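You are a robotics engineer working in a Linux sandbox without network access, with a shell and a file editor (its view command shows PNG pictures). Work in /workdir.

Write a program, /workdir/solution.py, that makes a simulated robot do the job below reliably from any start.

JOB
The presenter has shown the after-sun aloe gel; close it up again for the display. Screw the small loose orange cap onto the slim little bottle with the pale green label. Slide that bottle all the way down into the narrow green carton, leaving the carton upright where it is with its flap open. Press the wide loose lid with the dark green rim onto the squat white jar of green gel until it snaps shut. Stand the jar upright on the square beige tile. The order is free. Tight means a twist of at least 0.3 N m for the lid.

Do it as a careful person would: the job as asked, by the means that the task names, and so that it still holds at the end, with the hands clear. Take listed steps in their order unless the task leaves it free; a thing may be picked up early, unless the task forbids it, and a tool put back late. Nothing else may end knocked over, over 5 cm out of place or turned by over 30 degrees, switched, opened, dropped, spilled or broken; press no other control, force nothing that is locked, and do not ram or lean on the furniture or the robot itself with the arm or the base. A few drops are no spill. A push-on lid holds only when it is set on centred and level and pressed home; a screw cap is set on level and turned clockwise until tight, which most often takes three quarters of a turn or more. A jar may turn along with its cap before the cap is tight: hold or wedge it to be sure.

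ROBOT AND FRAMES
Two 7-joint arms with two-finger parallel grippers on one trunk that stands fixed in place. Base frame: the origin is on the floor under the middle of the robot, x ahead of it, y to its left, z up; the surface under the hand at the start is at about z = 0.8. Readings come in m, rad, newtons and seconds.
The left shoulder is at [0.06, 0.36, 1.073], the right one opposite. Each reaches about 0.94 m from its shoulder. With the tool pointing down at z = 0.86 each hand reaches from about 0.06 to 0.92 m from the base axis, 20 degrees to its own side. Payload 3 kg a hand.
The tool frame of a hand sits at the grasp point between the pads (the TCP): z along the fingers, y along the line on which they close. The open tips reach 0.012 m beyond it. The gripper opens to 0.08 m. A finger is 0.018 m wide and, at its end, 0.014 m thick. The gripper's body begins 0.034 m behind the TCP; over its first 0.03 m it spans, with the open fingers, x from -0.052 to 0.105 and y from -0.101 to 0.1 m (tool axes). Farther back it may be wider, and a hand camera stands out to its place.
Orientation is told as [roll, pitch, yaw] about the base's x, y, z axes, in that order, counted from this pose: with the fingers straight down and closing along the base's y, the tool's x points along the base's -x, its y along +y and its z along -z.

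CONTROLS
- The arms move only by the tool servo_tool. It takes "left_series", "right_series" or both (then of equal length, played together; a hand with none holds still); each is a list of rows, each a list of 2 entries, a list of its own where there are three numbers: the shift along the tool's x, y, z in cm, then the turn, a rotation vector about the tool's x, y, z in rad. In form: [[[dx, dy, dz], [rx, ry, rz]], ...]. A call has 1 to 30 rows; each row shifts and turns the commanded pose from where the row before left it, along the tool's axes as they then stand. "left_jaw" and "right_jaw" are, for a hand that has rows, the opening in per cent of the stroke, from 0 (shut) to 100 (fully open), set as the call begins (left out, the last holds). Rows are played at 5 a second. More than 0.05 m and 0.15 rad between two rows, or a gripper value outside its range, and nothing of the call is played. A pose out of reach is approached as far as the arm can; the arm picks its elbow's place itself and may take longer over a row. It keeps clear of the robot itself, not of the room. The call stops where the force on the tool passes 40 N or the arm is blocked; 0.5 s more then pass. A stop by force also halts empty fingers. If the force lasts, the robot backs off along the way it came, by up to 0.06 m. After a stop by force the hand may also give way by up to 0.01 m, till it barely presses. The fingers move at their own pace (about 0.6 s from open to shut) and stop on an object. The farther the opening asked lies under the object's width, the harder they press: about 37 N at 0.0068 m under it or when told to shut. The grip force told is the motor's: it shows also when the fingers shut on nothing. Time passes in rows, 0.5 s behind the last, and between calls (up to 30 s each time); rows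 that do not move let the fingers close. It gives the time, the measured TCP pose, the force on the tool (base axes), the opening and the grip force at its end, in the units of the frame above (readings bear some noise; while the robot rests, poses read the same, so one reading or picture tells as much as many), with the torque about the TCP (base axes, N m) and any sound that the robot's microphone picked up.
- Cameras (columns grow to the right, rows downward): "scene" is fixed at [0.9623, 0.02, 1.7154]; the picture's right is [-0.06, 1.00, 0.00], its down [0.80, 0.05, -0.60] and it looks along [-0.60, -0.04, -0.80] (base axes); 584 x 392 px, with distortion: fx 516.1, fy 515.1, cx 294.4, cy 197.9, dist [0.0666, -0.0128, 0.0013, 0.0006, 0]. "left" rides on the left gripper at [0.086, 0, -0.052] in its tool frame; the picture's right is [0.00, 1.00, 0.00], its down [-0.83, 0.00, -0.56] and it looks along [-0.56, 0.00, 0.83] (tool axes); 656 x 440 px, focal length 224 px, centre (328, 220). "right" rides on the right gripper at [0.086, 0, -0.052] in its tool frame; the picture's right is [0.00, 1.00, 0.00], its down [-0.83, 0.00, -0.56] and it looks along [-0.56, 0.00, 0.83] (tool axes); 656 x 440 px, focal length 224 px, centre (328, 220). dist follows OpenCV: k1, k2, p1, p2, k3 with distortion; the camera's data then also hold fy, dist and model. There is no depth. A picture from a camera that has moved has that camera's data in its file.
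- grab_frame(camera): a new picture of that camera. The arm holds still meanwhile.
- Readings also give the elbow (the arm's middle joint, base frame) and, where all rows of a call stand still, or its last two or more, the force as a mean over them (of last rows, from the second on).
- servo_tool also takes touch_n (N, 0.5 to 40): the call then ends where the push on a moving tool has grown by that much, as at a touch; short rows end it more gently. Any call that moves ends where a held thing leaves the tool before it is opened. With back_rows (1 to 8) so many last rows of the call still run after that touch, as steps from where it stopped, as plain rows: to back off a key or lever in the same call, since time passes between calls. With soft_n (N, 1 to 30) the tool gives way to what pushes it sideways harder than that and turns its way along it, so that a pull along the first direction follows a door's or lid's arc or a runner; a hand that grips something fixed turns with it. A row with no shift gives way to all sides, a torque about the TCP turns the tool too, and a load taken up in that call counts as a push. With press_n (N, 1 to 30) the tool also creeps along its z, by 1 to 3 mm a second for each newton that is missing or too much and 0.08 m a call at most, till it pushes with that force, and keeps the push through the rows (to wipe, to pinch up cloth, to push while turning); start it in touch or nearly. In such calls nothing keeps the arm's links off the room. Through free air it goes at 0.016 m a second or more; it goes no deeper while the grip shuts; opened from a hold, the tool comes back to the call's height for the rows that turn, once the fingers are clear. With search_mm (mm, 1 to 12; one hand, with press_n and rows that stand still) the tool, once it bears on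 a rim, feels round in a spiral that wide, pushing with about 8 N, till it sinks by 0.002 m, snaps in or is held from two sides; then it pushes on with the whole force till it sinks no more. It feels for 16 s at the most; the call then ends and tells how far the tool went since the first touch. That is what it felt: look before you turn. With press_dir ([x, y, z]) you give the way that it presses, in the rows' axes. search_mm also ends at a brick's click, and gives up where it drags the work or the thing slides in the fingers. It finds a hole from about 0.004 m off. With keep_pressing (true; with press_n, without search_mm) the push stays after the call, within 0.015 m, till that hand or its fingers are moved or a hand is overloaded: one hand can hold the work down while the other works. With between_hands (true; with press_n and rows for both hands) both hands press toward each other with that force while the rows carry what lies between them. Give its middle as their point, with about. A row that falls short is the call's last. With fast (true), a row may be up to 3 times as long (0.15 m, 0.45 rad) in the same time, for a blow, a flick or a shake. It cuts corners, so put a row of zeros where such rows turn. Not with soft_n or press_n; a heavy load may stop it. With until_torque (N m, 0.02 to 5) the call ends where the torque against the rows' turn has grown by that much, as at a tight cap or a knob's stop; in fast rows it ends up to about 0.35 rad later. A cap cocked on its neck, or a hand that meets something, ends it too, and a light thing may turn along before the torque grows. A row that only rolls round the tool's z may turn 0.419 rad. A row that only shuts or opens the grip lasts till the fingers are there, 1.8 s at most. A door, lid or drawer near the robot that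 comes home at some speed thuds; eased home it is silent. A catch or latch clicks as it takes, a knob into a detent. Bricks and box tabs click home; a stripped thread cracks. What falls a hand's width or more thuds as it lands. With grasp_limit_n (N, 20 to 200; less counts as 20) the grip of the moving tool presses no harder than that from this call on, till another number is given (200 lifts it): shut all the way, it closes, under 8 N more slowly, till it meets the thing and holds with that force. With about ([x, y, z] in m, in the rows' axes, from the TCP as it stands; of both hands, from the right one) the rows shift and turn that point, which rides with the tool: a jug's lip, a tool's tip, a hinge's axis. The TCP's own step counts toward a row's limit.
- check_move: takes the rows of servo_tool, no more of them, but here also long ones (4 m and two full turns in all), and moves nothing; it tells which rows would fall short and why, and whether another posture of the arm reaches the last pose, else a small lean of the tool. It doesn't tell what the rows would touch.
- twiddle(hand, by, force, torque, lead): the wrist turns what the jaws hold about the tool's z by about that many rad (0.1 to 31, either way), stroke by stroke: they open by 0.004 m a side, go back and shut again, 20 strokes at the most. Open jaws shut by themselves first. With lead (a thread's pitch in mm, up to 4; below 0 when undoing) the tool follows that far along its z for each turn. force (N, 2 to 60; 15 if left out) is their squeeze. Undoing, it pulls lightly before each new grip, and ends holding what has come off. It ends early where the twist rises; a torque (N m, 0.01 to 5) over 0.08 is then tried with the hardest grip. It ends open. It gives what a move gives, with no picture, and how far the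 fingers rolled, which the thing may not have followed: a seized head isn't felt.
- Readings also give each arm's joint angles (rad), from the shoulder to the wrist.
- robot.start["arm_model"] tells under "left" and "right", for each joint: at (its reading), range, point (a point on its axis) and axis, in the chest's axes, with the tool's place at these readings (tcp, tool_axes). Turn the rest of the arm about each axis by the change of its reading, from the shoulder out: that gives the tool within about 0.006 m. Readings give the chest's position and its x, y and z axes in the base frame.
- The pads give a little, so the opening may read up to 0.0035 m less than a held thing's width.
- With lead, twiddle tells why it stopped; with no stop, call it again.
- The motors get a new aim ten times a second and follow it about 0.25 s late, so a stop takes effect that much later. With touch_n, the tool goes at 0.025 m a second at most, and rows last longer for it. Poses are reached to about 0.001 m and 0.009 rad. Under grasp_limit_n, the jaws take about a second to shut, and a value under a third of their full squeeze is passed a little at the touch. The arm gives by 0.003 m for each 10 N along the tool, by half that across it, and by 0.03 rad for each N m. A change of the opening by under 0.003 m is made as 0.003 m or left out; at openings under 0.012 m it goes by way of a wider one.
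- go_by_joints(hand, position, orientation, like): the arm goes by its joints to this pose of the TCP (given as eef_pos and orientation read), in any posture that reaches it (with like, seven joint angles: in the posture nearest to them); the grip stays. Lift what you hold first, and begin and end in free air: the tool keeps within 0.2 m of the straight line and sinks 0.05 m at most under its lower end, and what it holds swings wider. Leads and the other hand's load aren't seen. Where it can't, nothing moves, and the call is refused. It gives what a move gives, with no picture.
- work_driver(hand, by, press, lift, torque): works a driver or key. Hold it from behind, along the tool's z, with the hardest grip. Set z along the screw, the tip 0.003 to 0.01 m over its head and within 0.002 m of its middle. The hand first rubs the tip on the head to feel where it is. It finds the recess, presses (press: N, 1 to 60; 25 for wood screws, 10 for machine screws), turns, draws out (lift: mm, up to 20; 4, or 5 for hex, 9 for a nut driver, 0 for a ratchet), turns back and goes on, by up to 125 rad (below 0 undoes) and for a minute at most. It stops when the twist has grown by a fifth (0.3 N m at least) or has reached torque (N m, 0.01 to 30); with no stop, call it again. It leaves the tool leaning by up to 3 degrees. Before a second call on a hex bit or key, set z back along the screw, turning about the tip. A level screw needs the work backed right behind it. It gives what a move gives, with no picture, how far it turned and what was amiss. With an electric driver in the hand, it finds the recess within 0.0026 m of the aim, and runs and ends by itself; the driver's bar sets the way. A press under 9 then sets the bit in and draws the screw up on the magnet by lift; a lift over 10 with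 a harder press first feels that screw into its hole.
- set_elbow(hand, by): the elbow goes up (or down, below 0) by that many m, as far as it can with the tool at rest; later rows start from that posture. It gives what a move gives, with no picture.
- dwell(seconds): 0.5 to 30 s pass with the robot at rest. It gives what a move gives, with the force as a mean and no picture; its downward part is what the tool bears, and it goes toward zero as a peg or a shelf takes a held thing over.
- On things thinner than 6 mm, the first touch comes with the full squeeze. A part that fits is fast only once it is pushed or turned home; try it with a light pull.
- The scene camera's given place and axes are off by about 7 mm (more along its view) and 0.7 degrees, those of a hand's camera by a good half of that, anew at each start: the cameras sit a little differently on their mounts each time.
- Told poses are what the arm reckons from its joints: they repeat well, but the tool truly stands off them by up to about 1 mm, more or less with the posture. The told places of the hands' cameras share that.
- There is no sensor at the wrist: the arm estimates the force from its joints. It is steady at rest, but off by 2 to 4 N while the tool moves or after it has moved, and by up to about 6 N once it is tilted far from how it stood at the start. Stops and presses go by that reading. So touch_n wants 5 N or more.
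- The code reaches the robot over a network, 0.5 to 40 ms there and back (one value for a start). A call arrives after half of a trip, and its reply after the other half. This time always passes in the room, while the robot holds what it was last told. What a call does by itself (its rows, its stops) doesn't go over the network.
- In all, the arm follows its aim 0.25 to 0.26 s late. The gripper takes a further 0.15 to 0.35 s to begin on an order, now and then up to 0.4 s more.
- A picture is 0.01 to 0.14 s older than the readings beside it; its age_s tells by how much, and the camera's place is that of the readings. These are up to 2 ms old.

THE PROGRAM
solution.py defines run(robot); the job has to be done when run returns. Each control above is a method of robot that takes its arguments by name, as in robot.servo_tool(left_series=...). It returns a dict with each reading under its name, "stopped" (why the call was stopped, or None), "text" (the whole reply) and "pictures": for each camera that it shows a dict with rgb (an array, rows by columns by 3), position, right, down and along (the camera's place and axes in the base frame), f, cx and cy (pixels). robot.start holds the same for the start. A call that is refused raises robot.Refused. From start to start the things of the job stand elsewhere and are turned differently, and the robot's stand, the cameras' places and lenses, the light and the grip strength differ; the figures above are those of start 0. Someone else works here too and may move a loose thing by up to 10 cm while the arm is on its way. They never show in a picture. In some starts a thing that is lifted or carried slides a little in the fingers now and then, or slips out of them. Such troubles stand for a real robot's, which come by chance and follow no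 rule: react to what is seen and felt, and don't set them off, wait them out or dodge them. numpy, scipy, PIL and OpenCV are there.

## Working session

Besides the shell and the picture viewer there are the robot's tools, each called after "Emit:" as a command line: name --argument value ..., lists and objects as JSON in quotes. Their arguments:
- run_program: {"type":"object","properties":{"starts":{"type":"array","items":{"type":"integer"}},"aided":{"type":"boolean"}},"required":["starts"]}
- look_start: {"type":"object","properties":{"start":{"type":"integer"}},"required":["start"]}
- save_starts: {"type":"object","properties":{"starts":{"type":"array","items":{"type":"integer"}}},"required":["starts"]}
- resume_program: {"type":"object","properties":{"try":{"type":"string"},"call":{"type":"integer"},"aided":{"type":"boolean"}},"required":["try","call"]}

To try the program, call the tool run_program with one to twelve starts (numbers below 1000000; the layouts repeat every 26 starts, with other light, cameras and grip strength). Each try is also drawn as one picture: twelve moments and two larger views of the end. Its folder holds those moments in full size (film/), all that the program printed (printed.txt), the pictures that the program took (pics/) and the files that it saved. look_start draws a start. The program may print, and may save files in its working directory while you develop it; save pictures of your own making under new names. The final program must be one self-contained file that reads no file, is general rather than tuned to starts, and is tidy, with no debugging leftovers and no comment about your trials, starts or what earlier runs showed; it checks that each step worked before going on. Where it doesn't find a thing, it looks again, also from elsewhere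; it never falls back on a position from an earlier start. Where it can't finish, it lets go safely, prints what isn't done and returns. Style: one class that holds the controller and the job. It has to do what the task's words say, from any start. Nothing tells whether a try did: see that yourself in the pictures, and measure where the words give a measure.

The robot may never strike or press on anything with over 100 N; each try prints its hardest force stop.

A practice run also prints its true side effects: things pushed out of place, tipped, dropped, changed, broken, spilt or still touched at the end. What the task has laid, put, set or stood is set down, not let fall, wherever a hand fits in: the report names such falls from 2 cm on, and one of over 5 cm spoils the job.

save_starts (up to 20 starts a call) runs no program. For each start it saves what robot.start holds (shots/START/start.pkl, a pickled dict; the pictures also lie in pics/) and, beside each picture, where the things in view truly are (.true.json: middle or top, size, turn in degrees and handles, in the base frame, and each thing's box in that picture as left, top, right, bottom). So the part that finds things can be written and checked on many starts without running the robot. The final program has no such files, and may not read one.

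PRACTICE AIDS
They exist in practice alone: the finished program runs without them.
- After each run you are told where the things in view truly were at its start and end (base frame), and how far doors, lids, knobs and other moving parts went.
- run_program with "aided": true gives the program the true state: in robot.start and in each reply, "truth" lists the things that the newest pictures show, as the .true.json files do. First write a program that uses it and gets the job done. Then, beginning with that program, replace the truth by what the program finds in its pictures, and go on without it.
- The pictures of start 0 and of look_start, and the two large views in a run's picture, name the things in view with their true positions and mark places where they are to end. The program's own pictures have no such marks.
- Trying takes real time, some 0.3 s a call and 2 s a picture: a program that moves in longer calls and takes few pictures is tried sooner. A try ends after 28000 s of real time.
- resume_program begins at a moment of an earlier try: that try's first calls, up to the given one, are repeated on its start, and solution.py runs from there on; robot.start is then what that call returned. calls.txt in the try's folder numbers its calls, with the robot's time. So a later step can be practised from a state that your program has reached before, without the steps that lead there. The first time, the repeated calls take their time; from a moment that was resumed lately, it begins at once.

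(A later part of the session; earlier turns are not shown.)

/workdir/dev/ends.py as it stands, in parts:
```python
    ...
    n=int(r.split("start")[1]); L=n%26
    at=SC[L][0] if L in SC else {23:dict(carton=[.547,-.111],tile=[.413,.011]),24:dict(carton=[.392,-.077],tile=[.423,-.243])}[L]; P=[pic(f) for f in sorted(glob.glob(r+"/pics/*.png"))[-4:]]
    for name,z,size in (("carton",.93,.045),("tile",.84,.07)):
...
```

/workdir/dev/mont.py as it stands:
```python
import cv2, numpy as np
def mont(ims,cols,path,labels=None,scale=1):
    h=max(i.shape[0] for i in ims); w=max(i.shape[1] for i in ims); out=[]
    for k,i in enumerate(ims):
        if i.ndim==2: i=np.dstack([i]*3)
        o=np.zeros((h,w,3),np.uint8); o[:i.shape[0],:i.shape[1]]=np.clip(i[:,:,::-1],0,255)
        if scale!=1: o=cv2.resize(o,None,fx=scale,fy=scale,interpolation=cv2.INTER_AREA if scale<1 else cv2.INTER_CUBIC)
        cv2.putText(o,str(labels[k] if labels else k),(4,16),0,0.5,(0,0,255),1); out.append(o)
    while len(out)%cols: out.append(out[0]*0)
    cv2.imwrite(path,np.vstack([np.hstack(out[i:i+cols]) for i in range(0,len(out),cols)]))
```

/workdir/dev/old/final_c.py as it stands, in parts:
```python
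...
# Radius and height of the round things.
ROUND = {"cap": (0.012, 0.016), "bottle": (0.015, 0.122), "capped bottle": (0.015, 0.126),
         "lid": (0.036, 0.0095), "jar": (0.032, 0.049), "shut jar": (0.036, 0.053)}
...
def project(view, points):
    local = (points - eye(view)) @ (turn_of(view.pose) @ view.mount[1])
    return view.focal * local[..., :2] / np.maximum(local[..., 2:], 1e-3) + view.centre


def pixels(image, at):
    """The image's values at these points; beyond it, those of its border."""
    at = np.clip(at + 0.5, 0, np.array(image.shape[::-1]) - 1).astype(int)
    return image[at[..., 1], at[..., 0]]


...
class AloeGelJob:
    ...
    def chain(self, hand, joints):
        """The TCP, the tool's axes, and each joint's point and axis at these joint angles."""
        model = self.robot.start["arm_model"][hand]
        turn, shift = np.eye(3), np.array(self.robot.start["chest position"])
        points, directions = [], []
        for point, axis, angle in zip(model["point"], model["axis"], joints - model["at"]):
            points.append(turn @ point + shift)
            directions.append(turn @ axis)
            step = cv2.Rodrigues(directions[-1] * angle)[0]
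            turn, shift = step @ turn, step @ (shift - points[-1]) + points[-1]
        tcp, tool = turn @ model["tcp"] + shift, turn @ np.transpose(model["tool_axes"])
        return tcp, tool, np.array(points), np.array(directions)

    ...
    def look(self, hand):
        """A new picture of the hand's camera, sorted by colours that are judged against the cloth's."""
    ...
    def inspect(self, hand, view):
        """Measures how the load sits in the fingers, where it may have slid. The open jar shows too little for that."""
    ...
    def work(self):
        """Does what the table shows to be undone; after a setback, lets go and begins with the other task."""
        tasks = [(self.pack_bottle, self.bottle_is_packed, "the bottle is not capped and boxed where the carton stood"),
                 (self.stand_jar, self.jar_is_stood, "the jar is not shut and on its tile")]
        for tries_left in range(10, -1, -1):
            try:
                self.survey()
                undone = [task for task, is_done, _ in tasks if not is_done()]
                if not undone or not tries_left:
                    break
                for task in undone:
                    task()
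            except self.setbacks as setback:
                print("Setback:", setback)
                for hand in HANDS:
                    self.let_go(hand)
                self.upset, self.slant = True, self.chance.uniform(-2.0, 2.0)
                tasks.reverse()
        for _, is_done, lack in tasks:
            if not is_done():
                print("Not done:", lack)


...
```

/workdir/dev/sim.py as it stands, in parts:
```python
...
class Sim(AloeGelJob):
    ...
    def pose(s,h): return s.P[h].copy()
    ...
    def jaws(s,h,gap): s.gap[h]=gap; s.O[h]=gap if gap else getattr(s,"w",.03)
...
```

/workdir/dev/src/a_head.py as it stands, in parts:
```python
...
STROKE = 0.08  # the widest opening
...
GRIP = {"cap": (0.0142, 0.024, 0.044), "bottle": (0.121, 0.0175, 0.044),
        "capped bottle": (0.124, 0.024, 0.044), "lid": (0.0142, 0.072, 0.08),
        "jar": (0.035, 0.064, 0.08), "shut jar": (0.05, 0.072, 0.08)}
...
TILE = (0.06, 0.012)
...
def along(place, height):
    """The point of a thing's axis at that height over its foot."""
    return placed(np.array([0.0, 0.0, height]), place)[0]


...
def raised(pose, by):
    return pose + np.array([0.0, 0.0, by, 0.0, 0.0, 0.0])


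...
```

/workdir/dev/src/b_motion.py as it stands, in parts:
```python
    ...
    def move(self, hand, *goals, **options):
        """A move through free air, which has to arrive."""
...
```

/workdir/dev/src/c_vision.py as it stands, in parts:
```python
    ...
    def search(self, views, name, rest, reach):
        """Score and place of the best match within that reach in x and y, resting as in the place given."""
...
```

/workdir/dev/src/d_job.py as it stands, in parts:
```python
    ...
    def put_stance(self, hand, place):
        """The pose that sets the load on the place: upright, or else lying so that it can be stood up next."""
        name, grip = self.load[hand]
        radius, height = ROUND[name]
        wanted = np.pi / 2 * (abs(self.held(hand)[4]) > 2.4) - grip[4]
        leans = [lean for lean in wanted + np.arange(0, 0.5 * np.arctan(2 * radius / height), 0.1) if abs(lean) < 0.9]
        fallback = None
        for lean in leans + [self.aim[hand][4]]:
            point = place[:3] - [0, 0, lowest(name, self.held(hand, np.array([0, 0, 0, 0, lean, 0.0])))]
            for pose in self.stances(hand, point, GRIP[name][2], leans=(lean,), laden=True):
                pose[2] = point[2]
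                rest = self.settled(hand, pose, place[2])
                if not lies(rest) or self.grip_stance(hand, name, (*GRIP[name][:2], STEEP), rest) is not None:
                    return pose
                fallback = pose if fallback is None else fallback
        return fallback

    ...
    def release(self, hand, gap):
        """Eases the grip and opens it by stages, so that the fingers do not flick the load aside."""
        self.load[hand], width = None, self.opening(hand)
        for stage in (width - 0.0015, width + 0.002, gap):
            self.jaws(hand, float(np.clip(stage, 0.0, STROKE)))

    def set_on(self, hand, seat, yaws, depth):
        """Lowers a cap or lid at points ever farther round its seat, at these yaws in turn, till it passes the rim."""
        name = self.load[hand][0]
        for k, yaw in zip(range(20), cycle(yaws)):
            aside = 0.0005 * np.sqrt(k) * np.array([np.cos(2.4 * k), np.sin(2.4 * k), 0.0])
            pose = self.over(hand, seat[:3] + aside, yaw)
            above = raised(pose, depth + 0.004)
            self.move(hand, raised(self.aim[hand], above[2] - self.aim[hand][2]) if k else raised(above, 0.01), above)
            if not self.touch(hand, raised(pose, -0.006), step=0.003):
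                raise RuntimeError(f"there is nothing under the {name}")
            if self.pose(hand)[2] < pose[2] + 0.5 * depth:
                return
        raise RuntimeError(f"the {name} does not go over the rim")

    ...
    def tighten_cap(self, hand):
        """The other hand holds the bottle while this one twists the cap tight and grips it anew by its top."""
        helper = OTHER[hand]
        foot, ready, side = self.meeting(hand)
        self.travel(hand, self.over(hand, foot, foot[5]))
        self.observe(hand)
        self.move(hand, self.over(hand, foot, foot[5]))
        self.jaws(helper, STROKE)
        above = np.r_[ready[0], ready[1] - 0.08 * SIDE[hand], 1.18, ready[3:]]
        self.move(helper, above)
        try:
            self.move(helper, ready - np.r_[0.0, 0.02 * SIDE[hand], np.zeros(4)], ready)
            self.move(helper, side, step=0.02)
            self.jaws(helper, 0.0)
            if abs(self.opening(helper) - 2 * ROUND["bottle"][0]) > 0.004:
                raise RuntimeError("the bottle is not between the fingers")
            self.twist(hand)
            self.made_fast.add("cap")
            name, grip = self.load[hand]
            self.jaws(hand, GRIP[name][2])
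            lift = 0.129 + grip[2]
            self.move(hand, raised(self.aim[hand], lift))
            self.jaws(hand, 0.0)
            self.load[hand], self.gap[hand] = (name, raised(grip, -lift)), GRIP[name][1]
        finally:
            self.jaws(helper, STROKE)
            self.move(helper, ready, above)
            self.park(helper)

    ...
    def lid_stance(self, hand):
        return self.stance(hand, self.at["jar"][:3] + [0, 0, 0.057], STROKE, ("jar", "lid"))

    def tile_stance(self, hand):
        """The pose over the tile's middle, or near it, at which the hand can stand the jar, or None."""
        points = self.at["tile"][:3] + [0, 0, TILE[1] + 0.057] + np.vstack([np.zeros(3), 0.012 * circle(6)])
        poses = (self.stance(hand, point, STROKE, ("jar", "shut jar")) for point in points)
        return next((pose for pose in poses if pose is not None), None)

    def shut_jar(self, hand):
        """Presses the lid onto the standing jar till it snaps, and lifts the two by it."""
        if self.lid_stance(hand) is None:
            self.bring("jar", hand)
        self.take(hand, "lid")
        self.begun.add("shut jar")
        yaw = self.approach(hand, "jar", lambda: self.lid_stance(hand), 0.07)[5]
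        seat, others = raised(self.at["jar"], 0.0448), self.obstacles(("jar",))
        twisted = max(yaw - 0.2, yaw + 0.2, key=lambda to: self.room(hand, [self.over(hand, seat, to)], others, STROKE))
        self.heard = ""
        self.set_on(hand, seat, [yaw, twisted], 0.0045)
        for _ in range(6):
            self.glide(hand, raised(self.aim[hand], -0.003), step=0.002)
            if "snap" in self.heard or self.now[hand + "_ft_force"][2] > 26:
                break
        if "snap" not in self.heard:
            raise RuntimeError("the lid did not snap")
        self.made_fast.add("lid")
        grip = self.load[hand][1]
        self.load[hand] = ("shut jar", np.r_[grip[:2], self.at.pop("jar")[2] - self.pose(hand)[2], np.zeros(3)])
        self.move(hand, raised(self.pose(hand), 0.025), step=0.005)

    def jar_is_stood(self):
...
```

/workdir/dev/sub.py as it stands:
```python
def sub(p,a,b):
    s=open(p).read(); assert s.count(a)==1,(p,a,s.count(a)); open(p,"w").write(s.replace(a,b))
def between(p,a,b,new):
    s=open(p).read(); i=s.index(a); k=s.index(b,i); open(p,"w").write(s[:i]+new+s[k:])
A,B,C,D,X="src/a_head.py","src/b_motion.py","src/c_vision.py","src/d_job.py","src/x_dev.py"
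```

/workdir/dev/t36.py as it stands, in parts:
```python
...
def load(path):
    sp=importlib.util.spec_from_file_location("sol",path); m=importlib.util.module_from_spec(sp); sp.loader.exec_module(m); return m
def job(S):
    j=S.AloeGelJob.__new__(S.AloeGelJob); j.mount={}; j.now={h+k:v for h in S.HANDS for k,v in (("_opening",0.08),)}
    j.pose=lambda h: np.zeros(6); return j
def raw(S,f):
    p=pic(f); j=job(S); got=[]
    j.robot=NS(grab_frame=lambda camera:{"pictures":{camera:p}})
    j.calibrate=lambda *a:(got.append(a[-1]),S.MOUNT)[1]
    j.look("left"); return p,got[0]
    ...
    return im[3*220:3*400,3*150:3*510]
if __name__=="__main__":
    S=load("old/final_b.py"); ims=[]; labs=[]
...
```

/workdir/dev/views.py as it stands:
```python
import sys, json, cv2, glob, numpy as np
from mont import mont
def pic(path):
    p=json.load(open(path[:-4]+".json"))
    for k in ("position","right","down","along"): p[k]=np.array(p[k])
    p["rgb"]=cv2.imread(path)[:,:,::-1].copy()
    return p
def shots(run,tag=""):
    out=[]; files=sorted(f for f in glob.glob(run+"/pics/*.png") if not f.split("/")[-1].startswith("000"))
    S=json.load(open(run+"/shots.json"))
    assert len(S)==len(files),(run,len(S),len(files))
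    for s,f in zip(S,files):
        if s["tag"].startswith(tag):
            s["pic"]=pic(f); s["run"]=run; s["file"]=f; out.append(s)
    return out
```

View /workdir/dev/v/a.png

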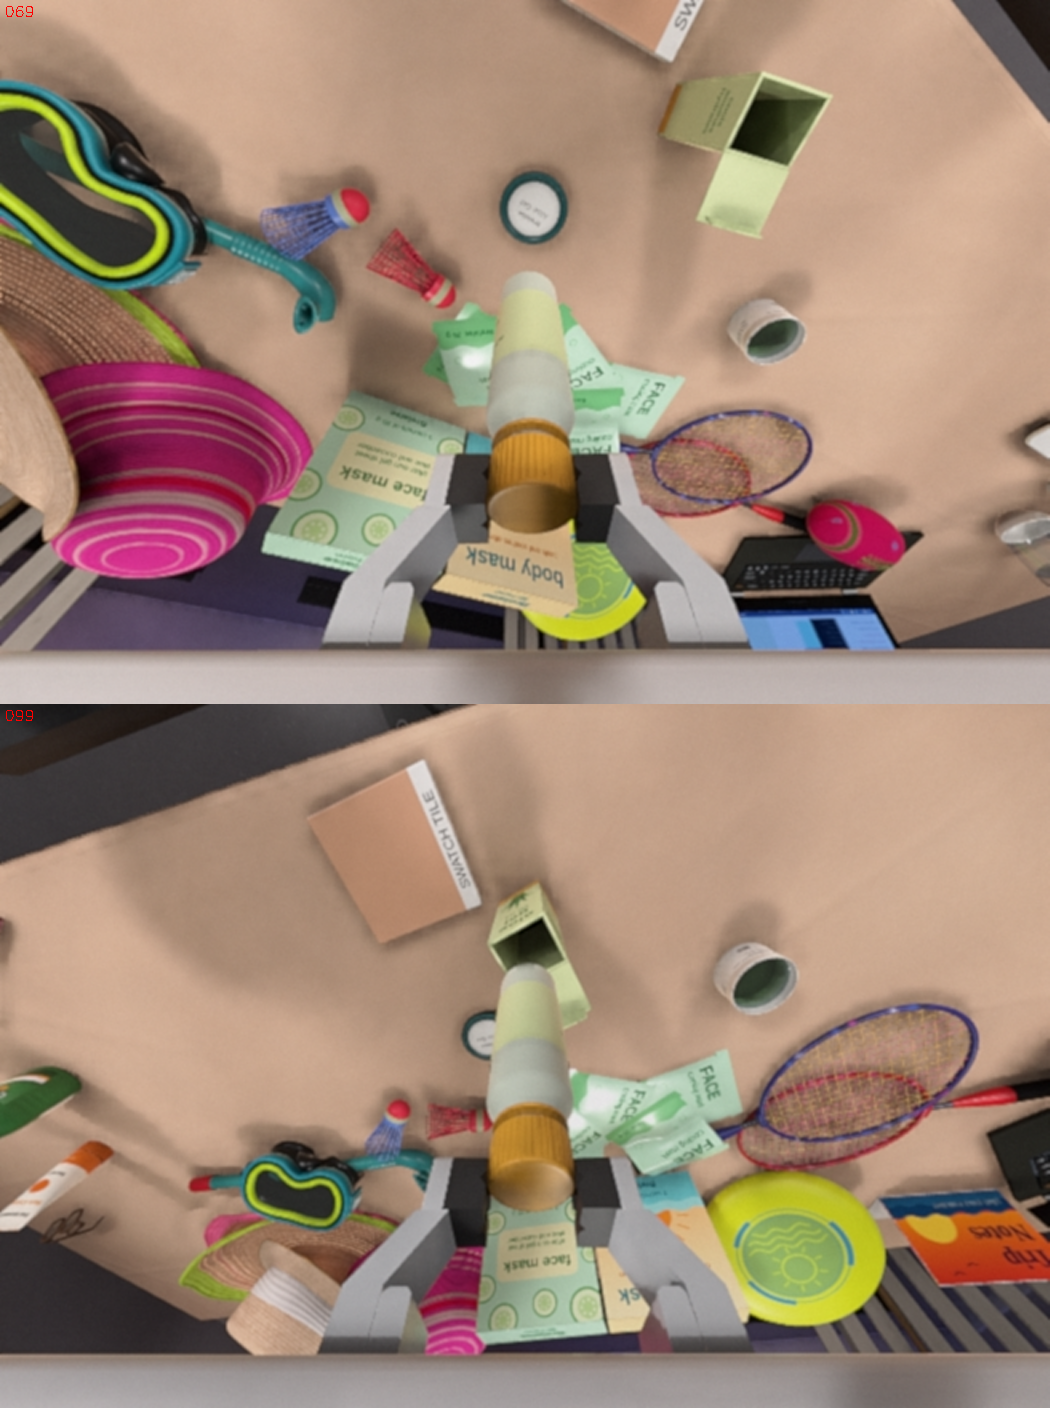

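```bash
cd /workdir/dev; cat > t41.py <<'E'
import sys,glob,json,os,re
from t36 import *
S=load("old/final_c.py")
def view_of(f,j,opening):
    p=pic(f); j.robot=NS(grab_frame=lambda camera:{"pictures":{camera:p}}); h="left" if "left" in f else "right"
    j.now={h+"_opening":opening}; return j.look(h),h
def measure(run):
    fs=sorted(glob.glob(run+"/pics/*.png")); j=job(S); j.mount={h:(0.,S.MOUNT) for h in S.HANDS}; j.chance=np.random.default_rng(0)
    for h in S.HANDS: view_of([f for f in fs if h in f and "/000" not in f][0],j,0.08)
    out=[]
    for f in fs:
        if "/000" in f: continue
        z=json.load(open(f[:-4]+".json"))
        if abs(z["along"][2]+0.827)>0.03: continue
        v,h=view_of(f,j,0.024)
        at=S.project(v,np.array([[-0.009,0,-0.012]]))[0]
        if S.pixels(v.colour["amber"],at)<0.3: continue
        j.load={h:("capped bottle",np.array([0,0,-0.127,0,0,0.]))}
        try: j.inspect(h,v)
        except RuntimeError: continue
        out.append((os.path.basename(f)[:5],round(z["position"][2],2),round(1e3*j.load[h][1][2],1)))
    return out
if __name__=="__main__":
    for r in sys.argv[1:]: print(os.path.basename(r),[(a,b,float(c)) for a,b,c in measure(r)],open(r+"/printed.txt").read().replace("Setback: ","").split("\n")[:2],flush=True)
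E
time python t41.py ../runs/041_* ../runs/038_* 2>&1 | cut -c1-260
```

```text
041_start3052 [('043_l', 1.01, -124.1), ('044_l', 1.01, -124.0), ('047_l', 1.22, -124.7), ('077_l', 1.19, -130.2)] ['']
041_start3053 [('064_l', 1.01, -124.9), ('065_l', 1.01, -124.8), ('069_l', 1.18, -124.6), ('099_l', 1.19, -131.1)] ['the capped bottle slipped out of the left hand', 'the carton is not to be seen']
041_start3054 [('042_l', 1.01, -124.7), ('043_l', 1.01, -124.6), ('047_l', 1.16, -125.3), ('098_r', 1.04, -124.2), ('099_r', 1.04, -124.2), ('101_r', 1.19, -124.3)] ['']
041_start3055 [('042_l', 1.01, -124.5), ('043_l', 1.01, -124.5), ('047_l', 1.16, -124.5), ('077_l', 1.19, -128.6)] ['']
041_start3056 [('042_l', 1.01, -123.2), ('043_l', 1.01, -123.3), ('047_l', 1.15, -123.2), ('077_l', 1.19, -130.4)] ['']
041_start3057 [('043_l', 1.01, -123.4), ('044_l', 1.01, -123.4), ('047_l', 1.21, -124.4), ('077_l', 1.19, -128.9)] ['']
041_start3058 [('043_l', 1.01, -123.5), ('044_l', 1.01, -123.5), ('047_l', 1.19, -123.6), ('077_l', 1.19, -129.8)] ['']
041_start3059 [('042_l', 1.01, -122.8), ('043_l', 1.01, -122.7), ('046_l', 1.15, -123.4), ('077_l', 1.19, -129.8)] ['']
041_start3060 [('085_l', 1.01, -124.8), ('086_l', 1.01, -124.8), ('089_l', 1.19, -124.8), ('118_l', 1.19, -130.0)] ['']
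041_start3061 [('064_l', 1.01, -122.7), ('065_l', 1.01, -122.7), ('069_l', 1.19, -123.8), ('100_l', 1.19, -129.3)] ['the lid slipped out of the right hand', 'only the lid came along']
041_start3062 [('063_l', 1.01, -123.3), ('064_l', 1.01, -123.3), ('067_l', 1.19, -123.9), ('097_l', 1.19, -129.6)] ['']
041_start3063 [('042_l', 1.01, -125.6), ('043_l', 1.01, -125.6), ('046_l', 1.16, -125.9), ('077_l', 1.19, -130.0)] ['']
038_start3040 [('042_l', 1.01, -126.0), ('043_l', 1.02, -125.9), ('047_l', 1.22, -126.5), ('077_l', 1.19, -130.1)] ['']
038_start3041 [('063_l', 1.01, -124.0), ('064_l', 1.01, -124.1), ('067_l', 1.19, -124.6), ('097_l', 1.19, -129.5)] ['']
038_start3042 [('063_l', 1.01, -124.4), ('064_l', 1.01, -124.4), ('067_l', 1.19, -124.4), ('097_l', 1.19, -129.7)] ['']
038_start3043 [('062_l', 1.01, -123.0), ('063_l', 1.01, -123.0), ('067_l', 1.19, -123.5), ('097_l', 1.19, -129.9)] ['']
038_start3044 [('065_l', 1.01, -122.4), ('066_l', 1.01, -122.4), ('070_l', 1.15, -122.6), ('100_l', 1.19, -128.5)] ['']
038_start3045 [('043_l', 1.01, -123.5), ('044_l', 1.01, -123.5), ('048_l', 1.16, -124.0), ('078_l', 1.19, -128.9)] ['']
038_start3046 [('047_l', 1.01, -123.1), ('048_l', 1.01, -123.1), ('052_l', 1.16, -124.2), ('202_l', 1.04, -124.4), ('203_l', 1.04, -124.5), ('206_l', 1.19, -124.5)] ['the capped bottle slipped out of the left hand', '']
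038_start3047 [('042_l', 1.01, -123.0), ('043_l', 1.01, -123.1), ('047_l', 1.18, -123.9), ('077_l', 1.19, -130.3)] ['']
038_start3048 [('061_l', 1.01, -123.2), ('062_l', 1.01, -123.2), ('065_l', 1.16, -124.7), ('095_l', 1.19, -133.7)] ['']
038_start3049 [('063_l', 1.01, -123.5), ('064_l', 1.01, -123.5), ('067_l', 1.16, -124.4), ('097_l', 1.19, -131.1)] ['']
038_start3050 [('204_l', 1.16, -128.0), ('404_l', 1.04, -124.7), ('405_l', 1.04, -124.7), ('407_l', 1.19, -124.7)] ['the cap does not go over the rim', 'the capped bottle slipped out of the left hand']
038_start3051 [('068_l', 1.01, -123.0), ('069_l', 1.01, -123.0), ('073_l', 1.16, -123.7), ('103_l', 1.19, -129.4)] ['']
real	1m15.069s
user	1m7.426s
sys	0m7.323s
```

```bash
cd /workdir; grep -h "held capped bottle" runs/0[2-4]*/out.txt | sed 's/.*held capped bottle //' | python -c "
import sys,re,numpy as np
z=[]
for l in sys.stdin:
    m=re.search(r'\[([^\]]*)\]',l); v=[float(x) for x in m.group(1).split()]
    if len(v)==6 and abs(v[4])<0.3: z.append(v[2]*1e3)
print(len(z),np.histogram(z,np.arange(-138,-117,1.0)))"
for r in runs/*/; do if grep -q "slipped" $r/printed.txt 2>/dev/null; then echo $r $(grep slipped $r/printed.txt | sed 's/Setback: the //; s/ slipped out of the / /' | tr '\n' ';'); fi; done; grep -n -B3 "left the tool" runs/0[2-4]*/out.txt | grep "left the tool" | cut -c1-150
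```

```text
187 (array([ 0,  0,  0,  0,  0,  1,  3,  8, 34,  4,  0,  0,  5, 51, 56, 20,  3,
        0,  1,  1]), array([-138., -137., -136., -135., -134., -133., -132., -131., -130.,
       -129., -128., -127., -126., -125., -124., -123., -122., -121.,
       -120., -119., -118.]))
runs/008_start1/ FAILED the capped bottle left hand;
runs/008_start4/ FAILED the capped bottle left hand;
runs/008_start8/ FAILED the capped bottle left hand;
runs/010_start1057/ FAILED the capped bottle left hand;
runs/012_start2001/ bottle left hand;cap left hand;
runs/014_start2001/ cap left hand;
runs/016_start2002/ capped bottle left hand;
runs/016_start2003/ capped bottle left hand;
runs/016_start2004/ capped bottle left hand;
runs/016_start2005/ capped bottle left hand;
runs/017_start2006/ capped bottle left hand;
runs/017_start2007/ capped bottle left hand;
runs/017_start2008/ capped bottle left hand;capped bottle left hand;
runs/018_start2013/ lid right hand;
runs/018_start2015/ cap right hand;
runs/021_start2010/ cap left hand;
runs/021_start2011/ cap left hand;
runs/021_start2013/ cap left hand;
runs/021_start2015/ cap left hand;
runs/021_start2019/ cap left hand;
runs/021_start2021/ cap left hand;
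runs/023_start2010/ lid right hand;shut jar right hand;
runs/023_start2011/ lid right hand;
runs/023_start2013/ cap left hand;lid right hand;shut jar right hand;
runs/023_start2016/ lid right hand;shut jar right hand;
runs/023_start2018/ lid right hand;
runs/023_start2020/ lid right hand;
runs/026_start2039/ capped bottle left hand;
runs/027_start2039/ capped bottle left hand;
runs/028_start3023/ bottle left hand;
runs/029_start3035/ bottle left hand;
runs/038_start3046/ capped bottle left hand;
runs/038_start3050/ capped bottle left hand;capped bottle left hand;
runs/040_start3050/ bottle left hand;
runs/041_start3053/ capped bottle left hand;
runs/041_start3061/ lid right hand;
runs/023_start2013/out.txt:51:42 t72 approach/travel l [0.4476,0.2234,0.9557][0.007,0.002,-0.18] F[-0.7,0.5,0.1] Tz0.0/-0.13 o0.0 g23.5  stopped in ro
runs/026_start2039/out.txt:93:78 t132 approach/travel l [0.4942,-0.0132,1.1214][0.005,-0.004,-1.129] F[2.3,-1.9,1.3] Tz-0.11/0.26 o0.0 g29.5  stopped 
runs/027_start2039/out.txt:107:92 t399 take/pick l [0.5169,-0.103,0.9841][0.0,0.0,-1.58] F[1.7,-1.2,0.2] Tz0.11/0.07 o0.0126 g0.1  stopped in row 2 (l
runs/030_start3028/out.txt:212:181 t278 let_go l [0.5408,0.401,0.8743][0.0,0.0,-1.571] F[1.1,-0.9,-1.0] Tz-0.13/0.02 o0.0 g20.3  stopped in row 1 (lef
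runs/039_start3046/out.txt:97:82 t140 bring/pick r [0.7925,-0.141,0.875][0.005,-0.147,0.199] F[0.0,2.3,-3.3] Tz-0.12/-0.06 o0.0599 g0.1  stopped in ro
runs/039_start3046/out.txt:98:  # SETBACK RuntimeError: the right hand did not arrive: stopped in row 2 (right hand): the held thing left the tool; th
runs/040_start3050/out.txt:26:23 t41 bring/pick l [0.4449,-0.0837,0.9463][0.007,0.003,-1.991] F[-1.0,-0.3,0.9] Tz-0.35/-0.35 o0.0 g34.1  stopped in ro
```

```bash
cd /workdir; python - <<'E'
import glob,re,numpy as np
n=0
for f in sorted(glob.glob("runs/0[1-4]*/out.txt")):
    prev=None; last=""
    for l in open(f):
        m=re.match(r"\s*# held ([a-z ]+?) ([\d.]+) \[([^\]]*)\]",l)
        if not l.lstrip().startswith("#"):
            last=" ".join(l.split()[:3])
            if "/jaws" in l or "release" in l or "set_on" in l or "shut_jar" in l or "screw" in l: prev=None
        if m:
            v=[float(x) for x in m.group(3).split()]
            if len(v)!=6: continue
            nm=m.group(1); nominal={"cap":-13.7,"lid":-13.5,"bottle":-120.7,"jar":-35}.get(nm)
            ref=prev[1] if prev and prev[0]==nm else nominal
            n+=1
            if ref and abs(v[4])<0.3 and abs(v[2]*1e3-ref)>2: print(f[5:18],nm,m.group(2),round(ref,1),"->",round(v[2]*1e3,1),"x",round(v[0]*1e3,1),"pitch",round(v[4],2),last)
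            prev=(nm,v[2]*1e3)
print(n)
E
grep -h "held shut jar" runs/0[2-4]*/out.txt | sed 's/.*held shut jar //' | python -c "
import sys,re,numpy as np
z=[]
for l in sys.stdin:
    m=re.search(r'\[([^\]]*)\]',l); v=[float(x) for x in m.group(1).split()]
    if len(v)==6 and abs(v[4])<0.3: z.append(round(v[2]*1e3,1))
print(sorted(z))"; ls dev/src dev/old; sed -n 88,96p runs/026_start2039/out.txt | cut -c1-330
```

```text
018_start2013 lid 0.67 -13.5 -> -6.5 x 0.2 pitch -0.0 312 t563 take/pick
020_start2018 lid 0.98 -13.6 -> -17.7 x 0.7 pitch 0.01 81 t135 approach/travel
020_start2021 bottle 0.92 -120.7 -> -118.5 x -1.3 pitch -0.02 24 t38 bring/pick
021_start2015 lid 0.97 -14.4 -> -17.9 x 0.5 pitch -0.01 56 t98 approach/travel
021_start2015 capped bottle 0.81 -122.9 -> -118.1 x -1.0 pitch -0.03 115 t190 tighten_cap/travel
023_start2016 lid 0.86 -13.5 -> -2.8 x 0.7 pitch -0.2 117 t191 let_go
026_start2032 cap 0.98 -13.6 -> -15.8 x 0.3 pitch -0.0 28 t46 approach/travel
030_start3028 capped bottle 0.82 -123.7 -> -121.1 x 0.7 pitch -0.02 47 t79 tighten_cap/travel
030_start3028 lid 0.95 -13.5 -> -15.7 x 0.9 pitch -0.0 150 t220 let_go
030_start3035 bottle 0.92 -120.7 -> -118.4 x -0.5 pitch -0.01 24 t39 bring/pick
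030_start3039 lid 0.99 -13.1 -> -17.4 x 0.8 pitch -0.0 79 t136 approach/travel
030_start3039 lid 0.97 -13.5 -> -17.0 x 0.8 pitch -0.0 121 t182 let_go
031_start2025 lid 0.98 -13.7 -> -19.6 x 0.6 pitch 0.0 81 t137 approach/travel
031_start3028 capped bottle 0.82 -123.2 -> -119.9 x -0.9 pitch -0.02 37 t69 tighten_cap/travel
031_start3039 lid 0.96 -13.8 -> -20.2 x -0.5 pitch -0.01 80 t141 approach/travel
039_start3050 bottle 0.8 -120.7 -> -116.8 x -1.8 pitch -0.02 26 t46 bring/pick
039_start3050 cap 0.88 -13.7 -> -10.6 x -2.8 pitch 0.0 43 t74 take/pick
039_start3050 cap 0.66 -13.7 -> -10.5 x -3.0 pitch 0.0 89 t125 let_go
039_start3050 cap 0.92 -13.7 -> -11.5 x -2.6 pitch -0.0 153 t238 take/pick
039_start3050 cap 0.68 -13.7 -> -11.5 x -2.5 pitch -0.01 197 t287 let_go
039_start3050 cap 0.66 -13.7 -> -11.1 x -3.8 pitch -0.0 230 t353 take/pick
039_start3050 cap 0.65 -13.7 -> -11.0 x -4.0 pitch -0.01 274 t401 let_go
039_start3050 cap 0.85 -13.7 -> -10.2 x -4.9 pitch -0.01 307 t460 take/pick
039_start3050 cap 0.74 -13.7 -> -10.3 x -4.8 pitch -0.01 351 t507 let_go
039_start3050 cap 0.84 -13.7 -> -11.1 x -4.0 pitch -0.0 384 t569 take/pick
039_start3050 cap 0.56 -13.7 -> -10.3 x -5.0 pitch -0.0 461 t674 take/pick
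039_start3050 cap 0.88 -13.7 -> -10.0 x -5.7 pitch -0.0 505 t720 let_go
039_start3050 cap 0.59 -13.7 -> -10.4 x -3.6 pitch -0.0 538 t781 take/pick
039_start3050 cap 0.85 -13.7 -> -10.1 x -4.1 pitch -0.01 582 t828 let_go
039_start3050 cap 0.66 -13.7 -> -10.8 x -3.1 pitch -0.01 615 t886 take/pick
039_start3050 cap 0.8 -13.7 -> -9.9 x -4.4 pitch -0.02 659 t934 let_go
039_start3050 cap 0.73 -13.7 -> -11.6 x -2.3 pitch -0.01 736 t1049 let_go
039_start3050 cap 0.72 -13.7 -> -10.0 x -3.3 pitch -0.0 769 t1115 take/pick
039_start3050 cap 0.68 -13.7 -> -10.1 x -3.3 pitch -0.01 813 t1162 let_go
040_start3050 lid 1.01 -13.0 -> -17.4 x 0.5 pitch 0.0 49 t89 approach/travel
767
[-64.2, -63.6, -61.4, -61.3, -58.9, -58.6, -58.5, -58.5, -58.5, -58.4, -58.4, -58.2, -58.2, -58.1, -58.1, -58.0, -58.0, -58.0, -58.0, -58.0, -58.0, -57.9, -57.9, -57.9, -57.8, -57.8, -57.8, -57.8, -57.7, -57.7, -57.7, -57.4, -57.4, -57.3, -57.3, -57.2, -57.2, -57.2, -57.2, -57.2, -57.2, -57.1, -56.8, -56.5, -56.5, -51.3, -51.3, -51.3, -50.9, -50.9, -50.7, -50.7, -50.7, -50.6, -50.6, -50.6, -50.4, -50.4]
dev/old:
cand_c.py
final_a.py
final_b.py
final_c.py
src_aided
src_c5
src_c6
src_c7
src_c8

dev/src:
a_head.py
b_motion.py
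c_vision.py
d_job.py
x_aided.py
x_dev.py
y_drop.py
y_elbow.py
y_plain.py
y_upset.py
z_run.py
73 t121 pack_bottle/tighten_cap l [0.5497,-0.0516,1.1091][-0.002,0.004,-1.751] F[0.2,-1.6,-0.6] Tz-0.06/0.36 o0.0436 g0.0    
74 t123 tighten_cap/jaws l [0.5492,-0.0515,1.1093][-0.003,0.005,-1.749] F[-2.4,-0.8,0.2] Tz-0.04/0.27 o0.0224 g37.5    bottle[0.55,-0.05,1.04]y43t2 cap[0.55,-0.048,1.096]y-80t2
75 t124 tighten_cap/jaws r [0.5494,-0.0498,1.0296][0.036,-1.45,1.532] F[-0.7,-1.9,1.1] Tz0.21/-0.02 o0.0796 g0.0 ('E',[0.279,-0.602,1.0872],[2.05,-1.51,-1.65,2.39,-0.11,0.27,-1.5])   bottle[0.551,-0.05,1.039]y43t2
76 t126 pack_bottle/tighten_cap r [0.5502,-0.2003,1.1798][0.042,-1.45,1.529] F[-1.4,-2.6,0.5] Tz0.14/-0.02 o0.0796 g0.0 ('E',[0.1682,-0.6621,1.136],[1.66,-1.43,-1.33,2.37,-0.01,0.68,-1.31])   bottle[0.55,-0.05,1.039]y43t2
77 t131 tighten_cap/park r [0.3296,-0.5597,1.2][0.002,-0.002,0.0] F[0.8,0.8,0.6] Tz0.31/0.02 o0.0796 g0.2    bottle[0.551,-0.05,1.039]y43t2 cap[0.55,-0.048,1.095]y-80t2
78 t132 approach/travel l [0.4942,-0.0132,1.1214][0.005,-0.004,-1.129] F[2.3,-1.9,1.3] Tz-0.11/0.26 o0.0 g29.5  stopped in row 5 (left hand): the held thing left the tool; the commanded pose is now the measured one thud,thud bottle[0.446,0.05,0.815]y-97t90 tile[0.342,-0.066,0.806]y-173t0 carton[0.405,0.096,0.869]y-96t3 cap[0.39,
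  # SETBACK RuntimeError: the capped bottle slipped out of the left hand
79 t136 let_go/park l [0.3302,0.5602,1.2003][-0.002,-0.004,0.0] F[0.9,-1.7,-0.3] Tz-0.01/0.4 o0.0 g29.1    bottle[0.447,0.058,0.815]y83t90
80 t137 survey/jaws l [0.33,0.5604,1.2001][0.0,-0.004,0.0] F[1.2,-1.8,0.1] Tz0.03/0.4 o0.08 g0.1    
```

```bash
cd /workdir/dev; cat ends.py; python ends.py 041; ls ../runs/041_start3061/pics/*.png | sed 's/.*\///' | tr '\n' ' '; sed -n 92,135p ../runs/041_start3061/calls.txt | tr '\n' ';'
```

```text
import sys,glob,pickle,numpy as np,cv2
from views import pic
from mont import mont
SC=pickle.load(open("scenes.pkl","rb"))
def px(p,P):
    d=P-p["position"]; z=d@p["along"]; return np.array([p["cx"]+p["f"]*(d@p["right"])/z,p["cy"]+p["f"]*(d@p["down"])/z]),z
ims=[];labs=[]
for r in sorted(glob.glob("/workdir/runs/"+sys.argv[1]+"*")):
    n=int(r.split("start")[1]); L=n%26
    at=SC[L][0] if L in SC else {23:dict(carton=[.547,-.111],tile=[.413,.011]),24:dict(carton=[.392,-.077],tile=[.423,-.243])}[L]; P=[pic(f) for f in sorted(glob.glob(r+"/pics/*.png"))[-4:]]
    for name,z,size in (("carton",.93,.045),("tile",.84,.07)):
        X=np.r_[at[name][:2],z]
        def merit(p):
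            (u,v),d=px(p,X); ray=p["position"]-X
            return (ray[2]/np.linalg.norm(ray) if name=="carton" else -abs(ray[2]/np.linalg.norm(ray)-.8)) -10*(not(25<u<630 and 20<v<270))
        p=max(P,key=merit); (u,v),d=px(p,X); h=size*p["f"]/d
        M=np.array([[80/h,0,80-80*u/h],[0,80/h,80-80*v/h]]); ims.append(cv2.warpAffine(p["rgb"],M,(160,160),flags=cv2.INTER_CUBIC)); labs.append(n)
mont(ims,8,"v/a.png",labs)
000_left.png 000_right.png 000_scene.png 006_left.png 009_left.png 014_right.png 016_right.png 022_left.png 024_left.png 031_left.png 042_left.png 044_left.png 052_left.png 054_left.png 064_left.png 065_left.png 069_left.png 100_left.png 112_right.png 115_right.png 121_right.png 129_left.png 131_left.png 136_right.png 138_right.png 143_right.png 145_right.png 152_right.png 154_right.png 168_left.png 170_left.png 175_right.png 177_right.png 182_right.png 184_right.png 192_right.png 194_right.png 202_right.png 215_left.png 217_left.png 221_right.png 223_right.png 92 150.1 s servo_tool;93 150.2 s grab_frame;94 151.6 s servo_tool;95 153.1 s servo_tool;96 154.7 s servo_tool;97 155.8 s servo_tool;98 156.9 s servo_tool;99 156.9 s grab_frame;100 161.9 s servo_tool;101 163.0 s servo_tool;102 167.5 s servo_tool;103 169.1 s servo_tool;104 171.2 s servo_tool;105 171.2 s grab_frame;106 173.0 s servo_tool;107 173.0 s grab_frame;108 176.8 s servo_tool;109 178.1 s servo_tool;110 180.2 s servo_tool;111 180.2 s grab_frame;112 182.0 s servo_tool;113 182.0 s grab_frame;114 185.0 s servo_tool;115 190.5 s servo_tool;116 195.2 s servo_tool;117 195.2 s grab_frame;118 196.7 s servo_tool;119 196.7 s grab_frame;120 198.2 s servo_tool;121 199.8 s servo_tool;122 201.4 s servo_tool;123 202.5 s servo_tool;124 203.4 s servo_tool;125 203.4 s grab_frame;126 205.3 s servo_tool;127 205.3 s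 grab_frame;128 210.2 s servo_tool;129 213.6 s servo_tool;130 214.8 s servo_tool;131 216.1 s servo_tool;132 217.2 s servo_tool;133 218.3 s servo_tool;134 219.8 s servo_tool;135 223.7 s servo_tool;
```

View /workdir/dev/v/a.png

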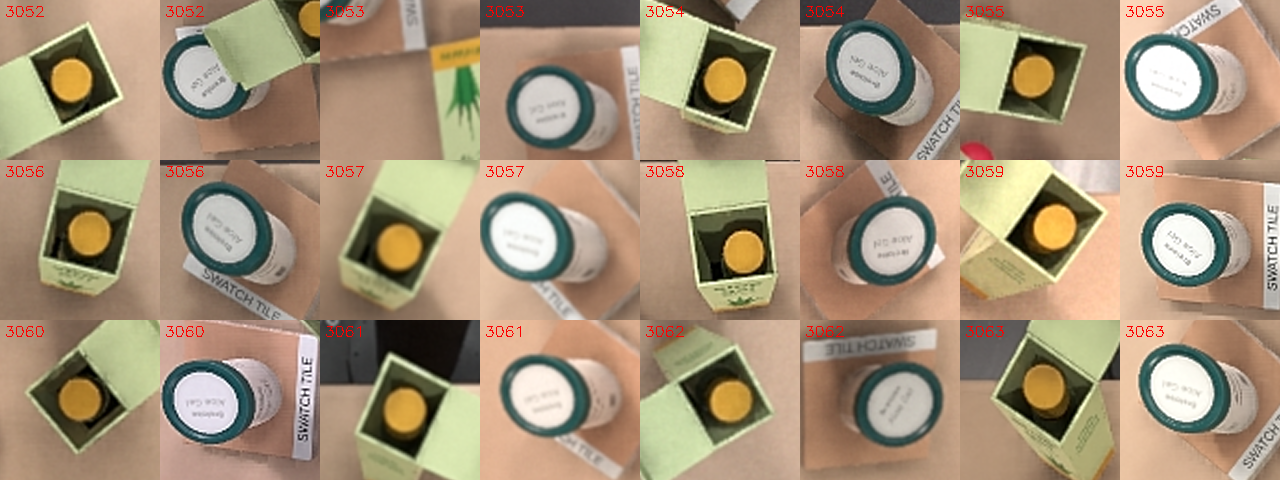

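```bash
cd /workdir/dev; cp -r src old/src_c9; python - <<'E'
from sub import *
sub(D,'''            name, grip = self.load[hand]
            self.jaws(hand, GRIP[name][2])
            lift = 0.129 + grip[2]
            self.move(hand, raised(self.aim[hand], lift))
            self.jaws(hand, 0.0)
            self.load[hand], self.gap[hand] = (name, raised(grip, -lift)), GRIP[name][1]
''','''            self.regrip(hand)
''')
sub(D,'twists the cap tight and grips it anew by its top."""','twists the cap tight."""')
sub(D,'''    def set_on(self''','''    def regrip(self, hand):
        """Takes a fresh, full grip of the load while the table or the other hand bears it."""
        name, grip = self.load[hand]
        height, width, gap = GRIP[name]
        self.release(hand, gap)
        self.move(hand, raised(self.aim[hand], height + grip[2]))
        self.jaws(hand, 0.0)
        self.load[hand], self.gap[hand] = (name, np.r_[grip[:2], -height, grip[3:]]), width

    def set_on(self''')
sub(D,'''        grip = self.load[hand][1]
        self.load[hand] = ("shut jar", np.r_[grip[:2], self.at.pop("jar")[2] - self.pose(hand)[2], np.zeros(3)])
        self.move(hand, raised(self.pose(hand), 0.025), step=0.005)
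''','''        self.move(hand, self.pose(hand))
        grip, place = self.load[hand][1], self.at.pop("jar")
        self.load[hand] = ("shut jar", np.r_[grip[:2], place[2] - self.aim[hand][2], np.zeros(3)])
        self.regrip(hand)
        self.move(hand, raised(self.aim[hand], 0.025), step=0.005)
''')
sub(D,'''self.at["jar"][:3] + [0, 0, 0.057], STROKE''','''along(self.at["jar"], GRIP["shut jar"][0]), STROKE''')
sub(D,'''self.at["tile"][:3] + [0, 0, TILE[1] + 0.057] +''','''along(self.at["tile"], TILE[1] + GRIP["shut jar"][0]) +''')
E
grep -n "def lid_stance" -A50 src/d_job.py | head -60; ls *.py | tr '\n' ' '; cat sim.py | head -70
```

```text
379:    def lid_stance(self, hand):
380-        return self.stance(hand, along(self.at["jar"], GRIP["shut jar"][0]), STROKE, ("jar", "lid"))
381-
382-    def tile_stance(self, hand):
383-        """The pose over the tile's middle, or near it, at which the hand can stand the jar, or None."""
384-        points = along(self.at["tile"], TILE[1] + GRIP["shut jar"][0]) + np.vstack([np.zeros(3), 0.012 * circle(6)])
385-        poses = (self.stance(hand, point, STROKE, ("jar", "shut jar")) for point in points)
386-        return next((pose for pose in poses if pose is not None), None)
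387-
388-    def shut_jar(self, hand):
389-        """Presses the lid onto the standing jar till it snaps, and lifts the two by it."""
390-        if self.lid_stance(hand) is None:
391-            self.bring("jar", hand)
392-        self.take(hand, "lid")
393-        self.begun.add("shut jar")
394-        yaw = self.approach(hand, "jar", lambda: self.lid_stance(hand), 0.07)[5]
395-        seat, others = raised(self.at["jar"], 0.0448), self.obstacles(("jar",))
396-        twisted = max(yaw - 0.2, yaw + 0.2, key=lambda to: self.room(hand, [self.over(hand, seat, to)], others, STROKE))
397-        self.heard = ""
398-        self.set_on(hand, seat, [yaw, twisted], 0.0045)
399-        for _ in range(6):
400-            self.glide(hand, raised(self.aim[hand], -0.003), step=0.002)
401-            if "snap" in self.heard or self.now[hand + "_ft_force"][2] > 26:
402-                break
403-        if "snap" not in self.heard:
404-            raise RuntimeError("the lid did not snap")
405-        self.made_fast.add("lid")
406-        self.move(hand, self.pose(hand))
407-        grip, place = self.load[hand][1], self.at.pop("jar")
408-        self.load[hand] = ("shut jar", np.r_[grip[:2], place[2] - self.aim[hand][2], np.zeros(3)])
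409-        self.regrip(hand)
410-        self.move(hand, raised(self.aim[hand], 0.025), step=0.005)
411-
412-    def jar_is_stood(self):
413-        if not {"shut jar", "tile"} <= set(self.at) or "lid" not in self.made_fast:
414-            return False
415-        jar, tile = self.at["shut jar"], self.at["tile"]
416-        return jar[4] == 0 and np.abs((jar - tile)[:3] @ turn_of(tile))[:2].max() < TILE[0] - ROUND["jar"][0]
417-
418-    def stand_jar(self):
419-        self.make_ready("tile", *(["shut jar"] if "shut jar" in self.at else ["jar", "lid"]))
420-        hands = sorted(HANDS[::-1], key=lambda hand: (self.tile_stance(hand) is None) + 2 * sum(
421-            self.grip_stance(hand, name) is None for name in ("jar", "lid") if name in self.at))
422-        if "jar" in self.at:
423-            self.shut_jar(hands[0])
424-        hand = next((hand for hand in hands if self.tile_stance(hand) is not None), hands[0])
425-        self.take(hand, "shut jar")
426-        self.made_fast.add("lid")
427-        pose = self.approach(hand, "tile", lambda: self.tile_stance(hand), 0.11)
428-        self.put(hand, np.r_[pose[:2], TABLE + TILE[1]])
429-        self.park(hand)
base.py col.py common.py draw.py e1.py e2.py e3.py e70.py e71.py ends.py geo.py geo2.py kin.py mkscenes.py mont.py plan.py rect.py release_test.py relyaw.py short.py sim.py sub.py t1.py t10.py t11.py t12.py t13.py t14.py t15.py t16.py t17.py t18.py t19.py t2.py t20.py t21.py t22.py t23.py t24.py t25.py t26.py t27.py t28.py t29.py t3.py t30.py t31.py t32.py t33.py t34.py t35.py t36.py t37.py t38.py t39.py t4.py t40.py t41.py t5.py t6.py t7.py t8.py t9.py tw.py tw2.py views.py vmod.py vt.py from vt import *
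import pickle, io, contextlib, collections, traceback
SC=pickle.load(open("scenes.pkl","rb"))
class Sim(AloeGelJob):
    """Ideal world, for finding dead ends in the planning."""
    def __init__(s,L,seed,slip,shift):
        st=pickle.load(open(f"/workdir/shots/{L}/start.pkl","rb"))
        class R:
            start=st; Refused=KeyboardInterrupt
        s.P={h:np.array(st[h+"_eef_pos"]+st[h+"_orientation"]) for h in HANDS}; s.O={h:.08 for h in HANDS}
        super().__init__(R()); s.rng=np.random.default_rng(seed); s.slip=slip; s.ev=[]; s.picks=0
        s.at={k:v.copy() for k,v in SC[L][0].items()}; s.clutter=SC[L][1]; s.lost={}; s.nslip=0
        if shift:
            for _ in range(200):
                n=s.rng.choice(["cap","lid","jar","bottle","tile","carton"]); a=s.rng.uniform(0,7); p=s.at[n]+s.rng.uniform(.04,.1)*np.array([np.cos(a),np.sin(a),0,0,0,0])
                if s.bare(n,p,.02): s.at[n]=p; s.ev.append(f"moved {n}"); break
    def bare(s,n,p,gap):
        pts=np.vstack([s.obstacles((n,)),s.clutter]); me=np.vstack([placed(x,p) for x in SOLIDS[n]])
        return np.linalg.norm(pts[:,None,:2]-me[None,::3,:2],axis=2).min()>gap and p[0]>.29
    def pose(s,h): return s.P[h].copy()
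    def opening(s,h): return s.O[h]
    def glide(s,h,*goals,**o):
        for g in goals: s.aim[h]=s.P[h]=np.array(g,float)
    def jaws(s,h,gap): s.gap[h]=gap; s.O[h]=gap if gap else getattr(s,"w",.03)
    def check_loads(s): pass
    def touch(s,h,goal,force=6,step=0):
        who=sys._getframe(1).f_code.co_name
        s.glide(h,raised(goal,.015 if who=="put" else 0)); return who=="put"
    def set_on(s,h,seat,depth): s.glide(h,seat); s.heard="snap"
    def twist(s,h): pass
    def park(s,h): s.glide(h,np.array([0.33,0.56*SIDE[h],1.2,0,0,0]))
    def survey(s):
        for h in HANDS: s.park(h)
        s.at.update(s.lost); s.lost={}
    def observe(s,h,w=None): return True
    def check_whole(s,h,p): pass
    def study_cap(s): pass
    def pick(s,h,n,hold=None):
        s.w=(hold or GRIP[n])[1]-.001; s.picks+=1; s.ev.append(f"{h[0]}:{n}"); super().pick(h,n,hold); s.w=.03
    def put(s,h,place):
        n=s.load[h][0]; super().put(h,place); p=s.at[n]; s.ev.append(f"put{np.round(p[:2],2).tolist()}")
        if p[4]:
            pitch=np.pi/2 if abs(abs(p[4])-np.pi/2)<.8 else np.pi
            if p[4]<0: p[5]+=np.pi
            s.at[n]=np.r_[p[:2],.8+(ROUND[n][0] if pitch<2 else ROUND[n][1]),0,pitch,p[5]]
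    def travel(s,h,goal):
        a=s.aim[h]; super().travel(h,goal)
        if s.load[h] and s.nslip<2 and s.rng.random()<s.slip:
            n=s.load[h][0]
            for _ in range(50):
                xy=(a+s.rng.uniform(.1,1)*(goal-a))[:2]+s.rng.normal(size=2)*.02
                s.upset=True; p=s.stands(n,[*xy,.8],s.rng.uniform(-3,3)); p=p[s.rng.integers(len(p))] if s.rng.random()<.6 else p[0]
                if s.bare(n,p,.006):
                    s.lost[n]=p; s.load[h]=None; s.nslip+=1; s.ev.append(f"SLIP{np.round(p[[0,1,4,5]],2).tolist()}"); raise RuntimeError("slip")
    def let_go(s,h):
        if h=="left":
            m=traceback.format_exc().strip().splitlines()[-1].split(": ",1)[1]
            if m!="slip": s.ev.append("!"+m)
        super().let_go(h)
def one(L,seed,slip,shift):
    j=Sim(L,seed,slip,shift); t=time.time()
    with contextlib.redirect_stdout(io.StringIO()): j.work()
    return j,j.bottle_is_packed() and j.jar_is_stood(),time.time()-t
if __name__=="__main__":
    slip,shift,seeds=float(sys.argv[1]),int(sys.argv[2]),eval(sys.argv[3]); n=bad=0
    for seed in seeds:
        for L in sorted(SC):
            j,ok,t=one(L,seed*100+L,slip,shift); n+=1; bad+=not ok
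            if not ok or len(sys.argv)>4 or any(e[0]=="!" for e in j.ev): print(L,seed,"OK" if ok else "FAIL",f"{t:.0f}s",j.picks," ".join(j.ev)[:420],flush=True)
    print(bad,"of",n)
```

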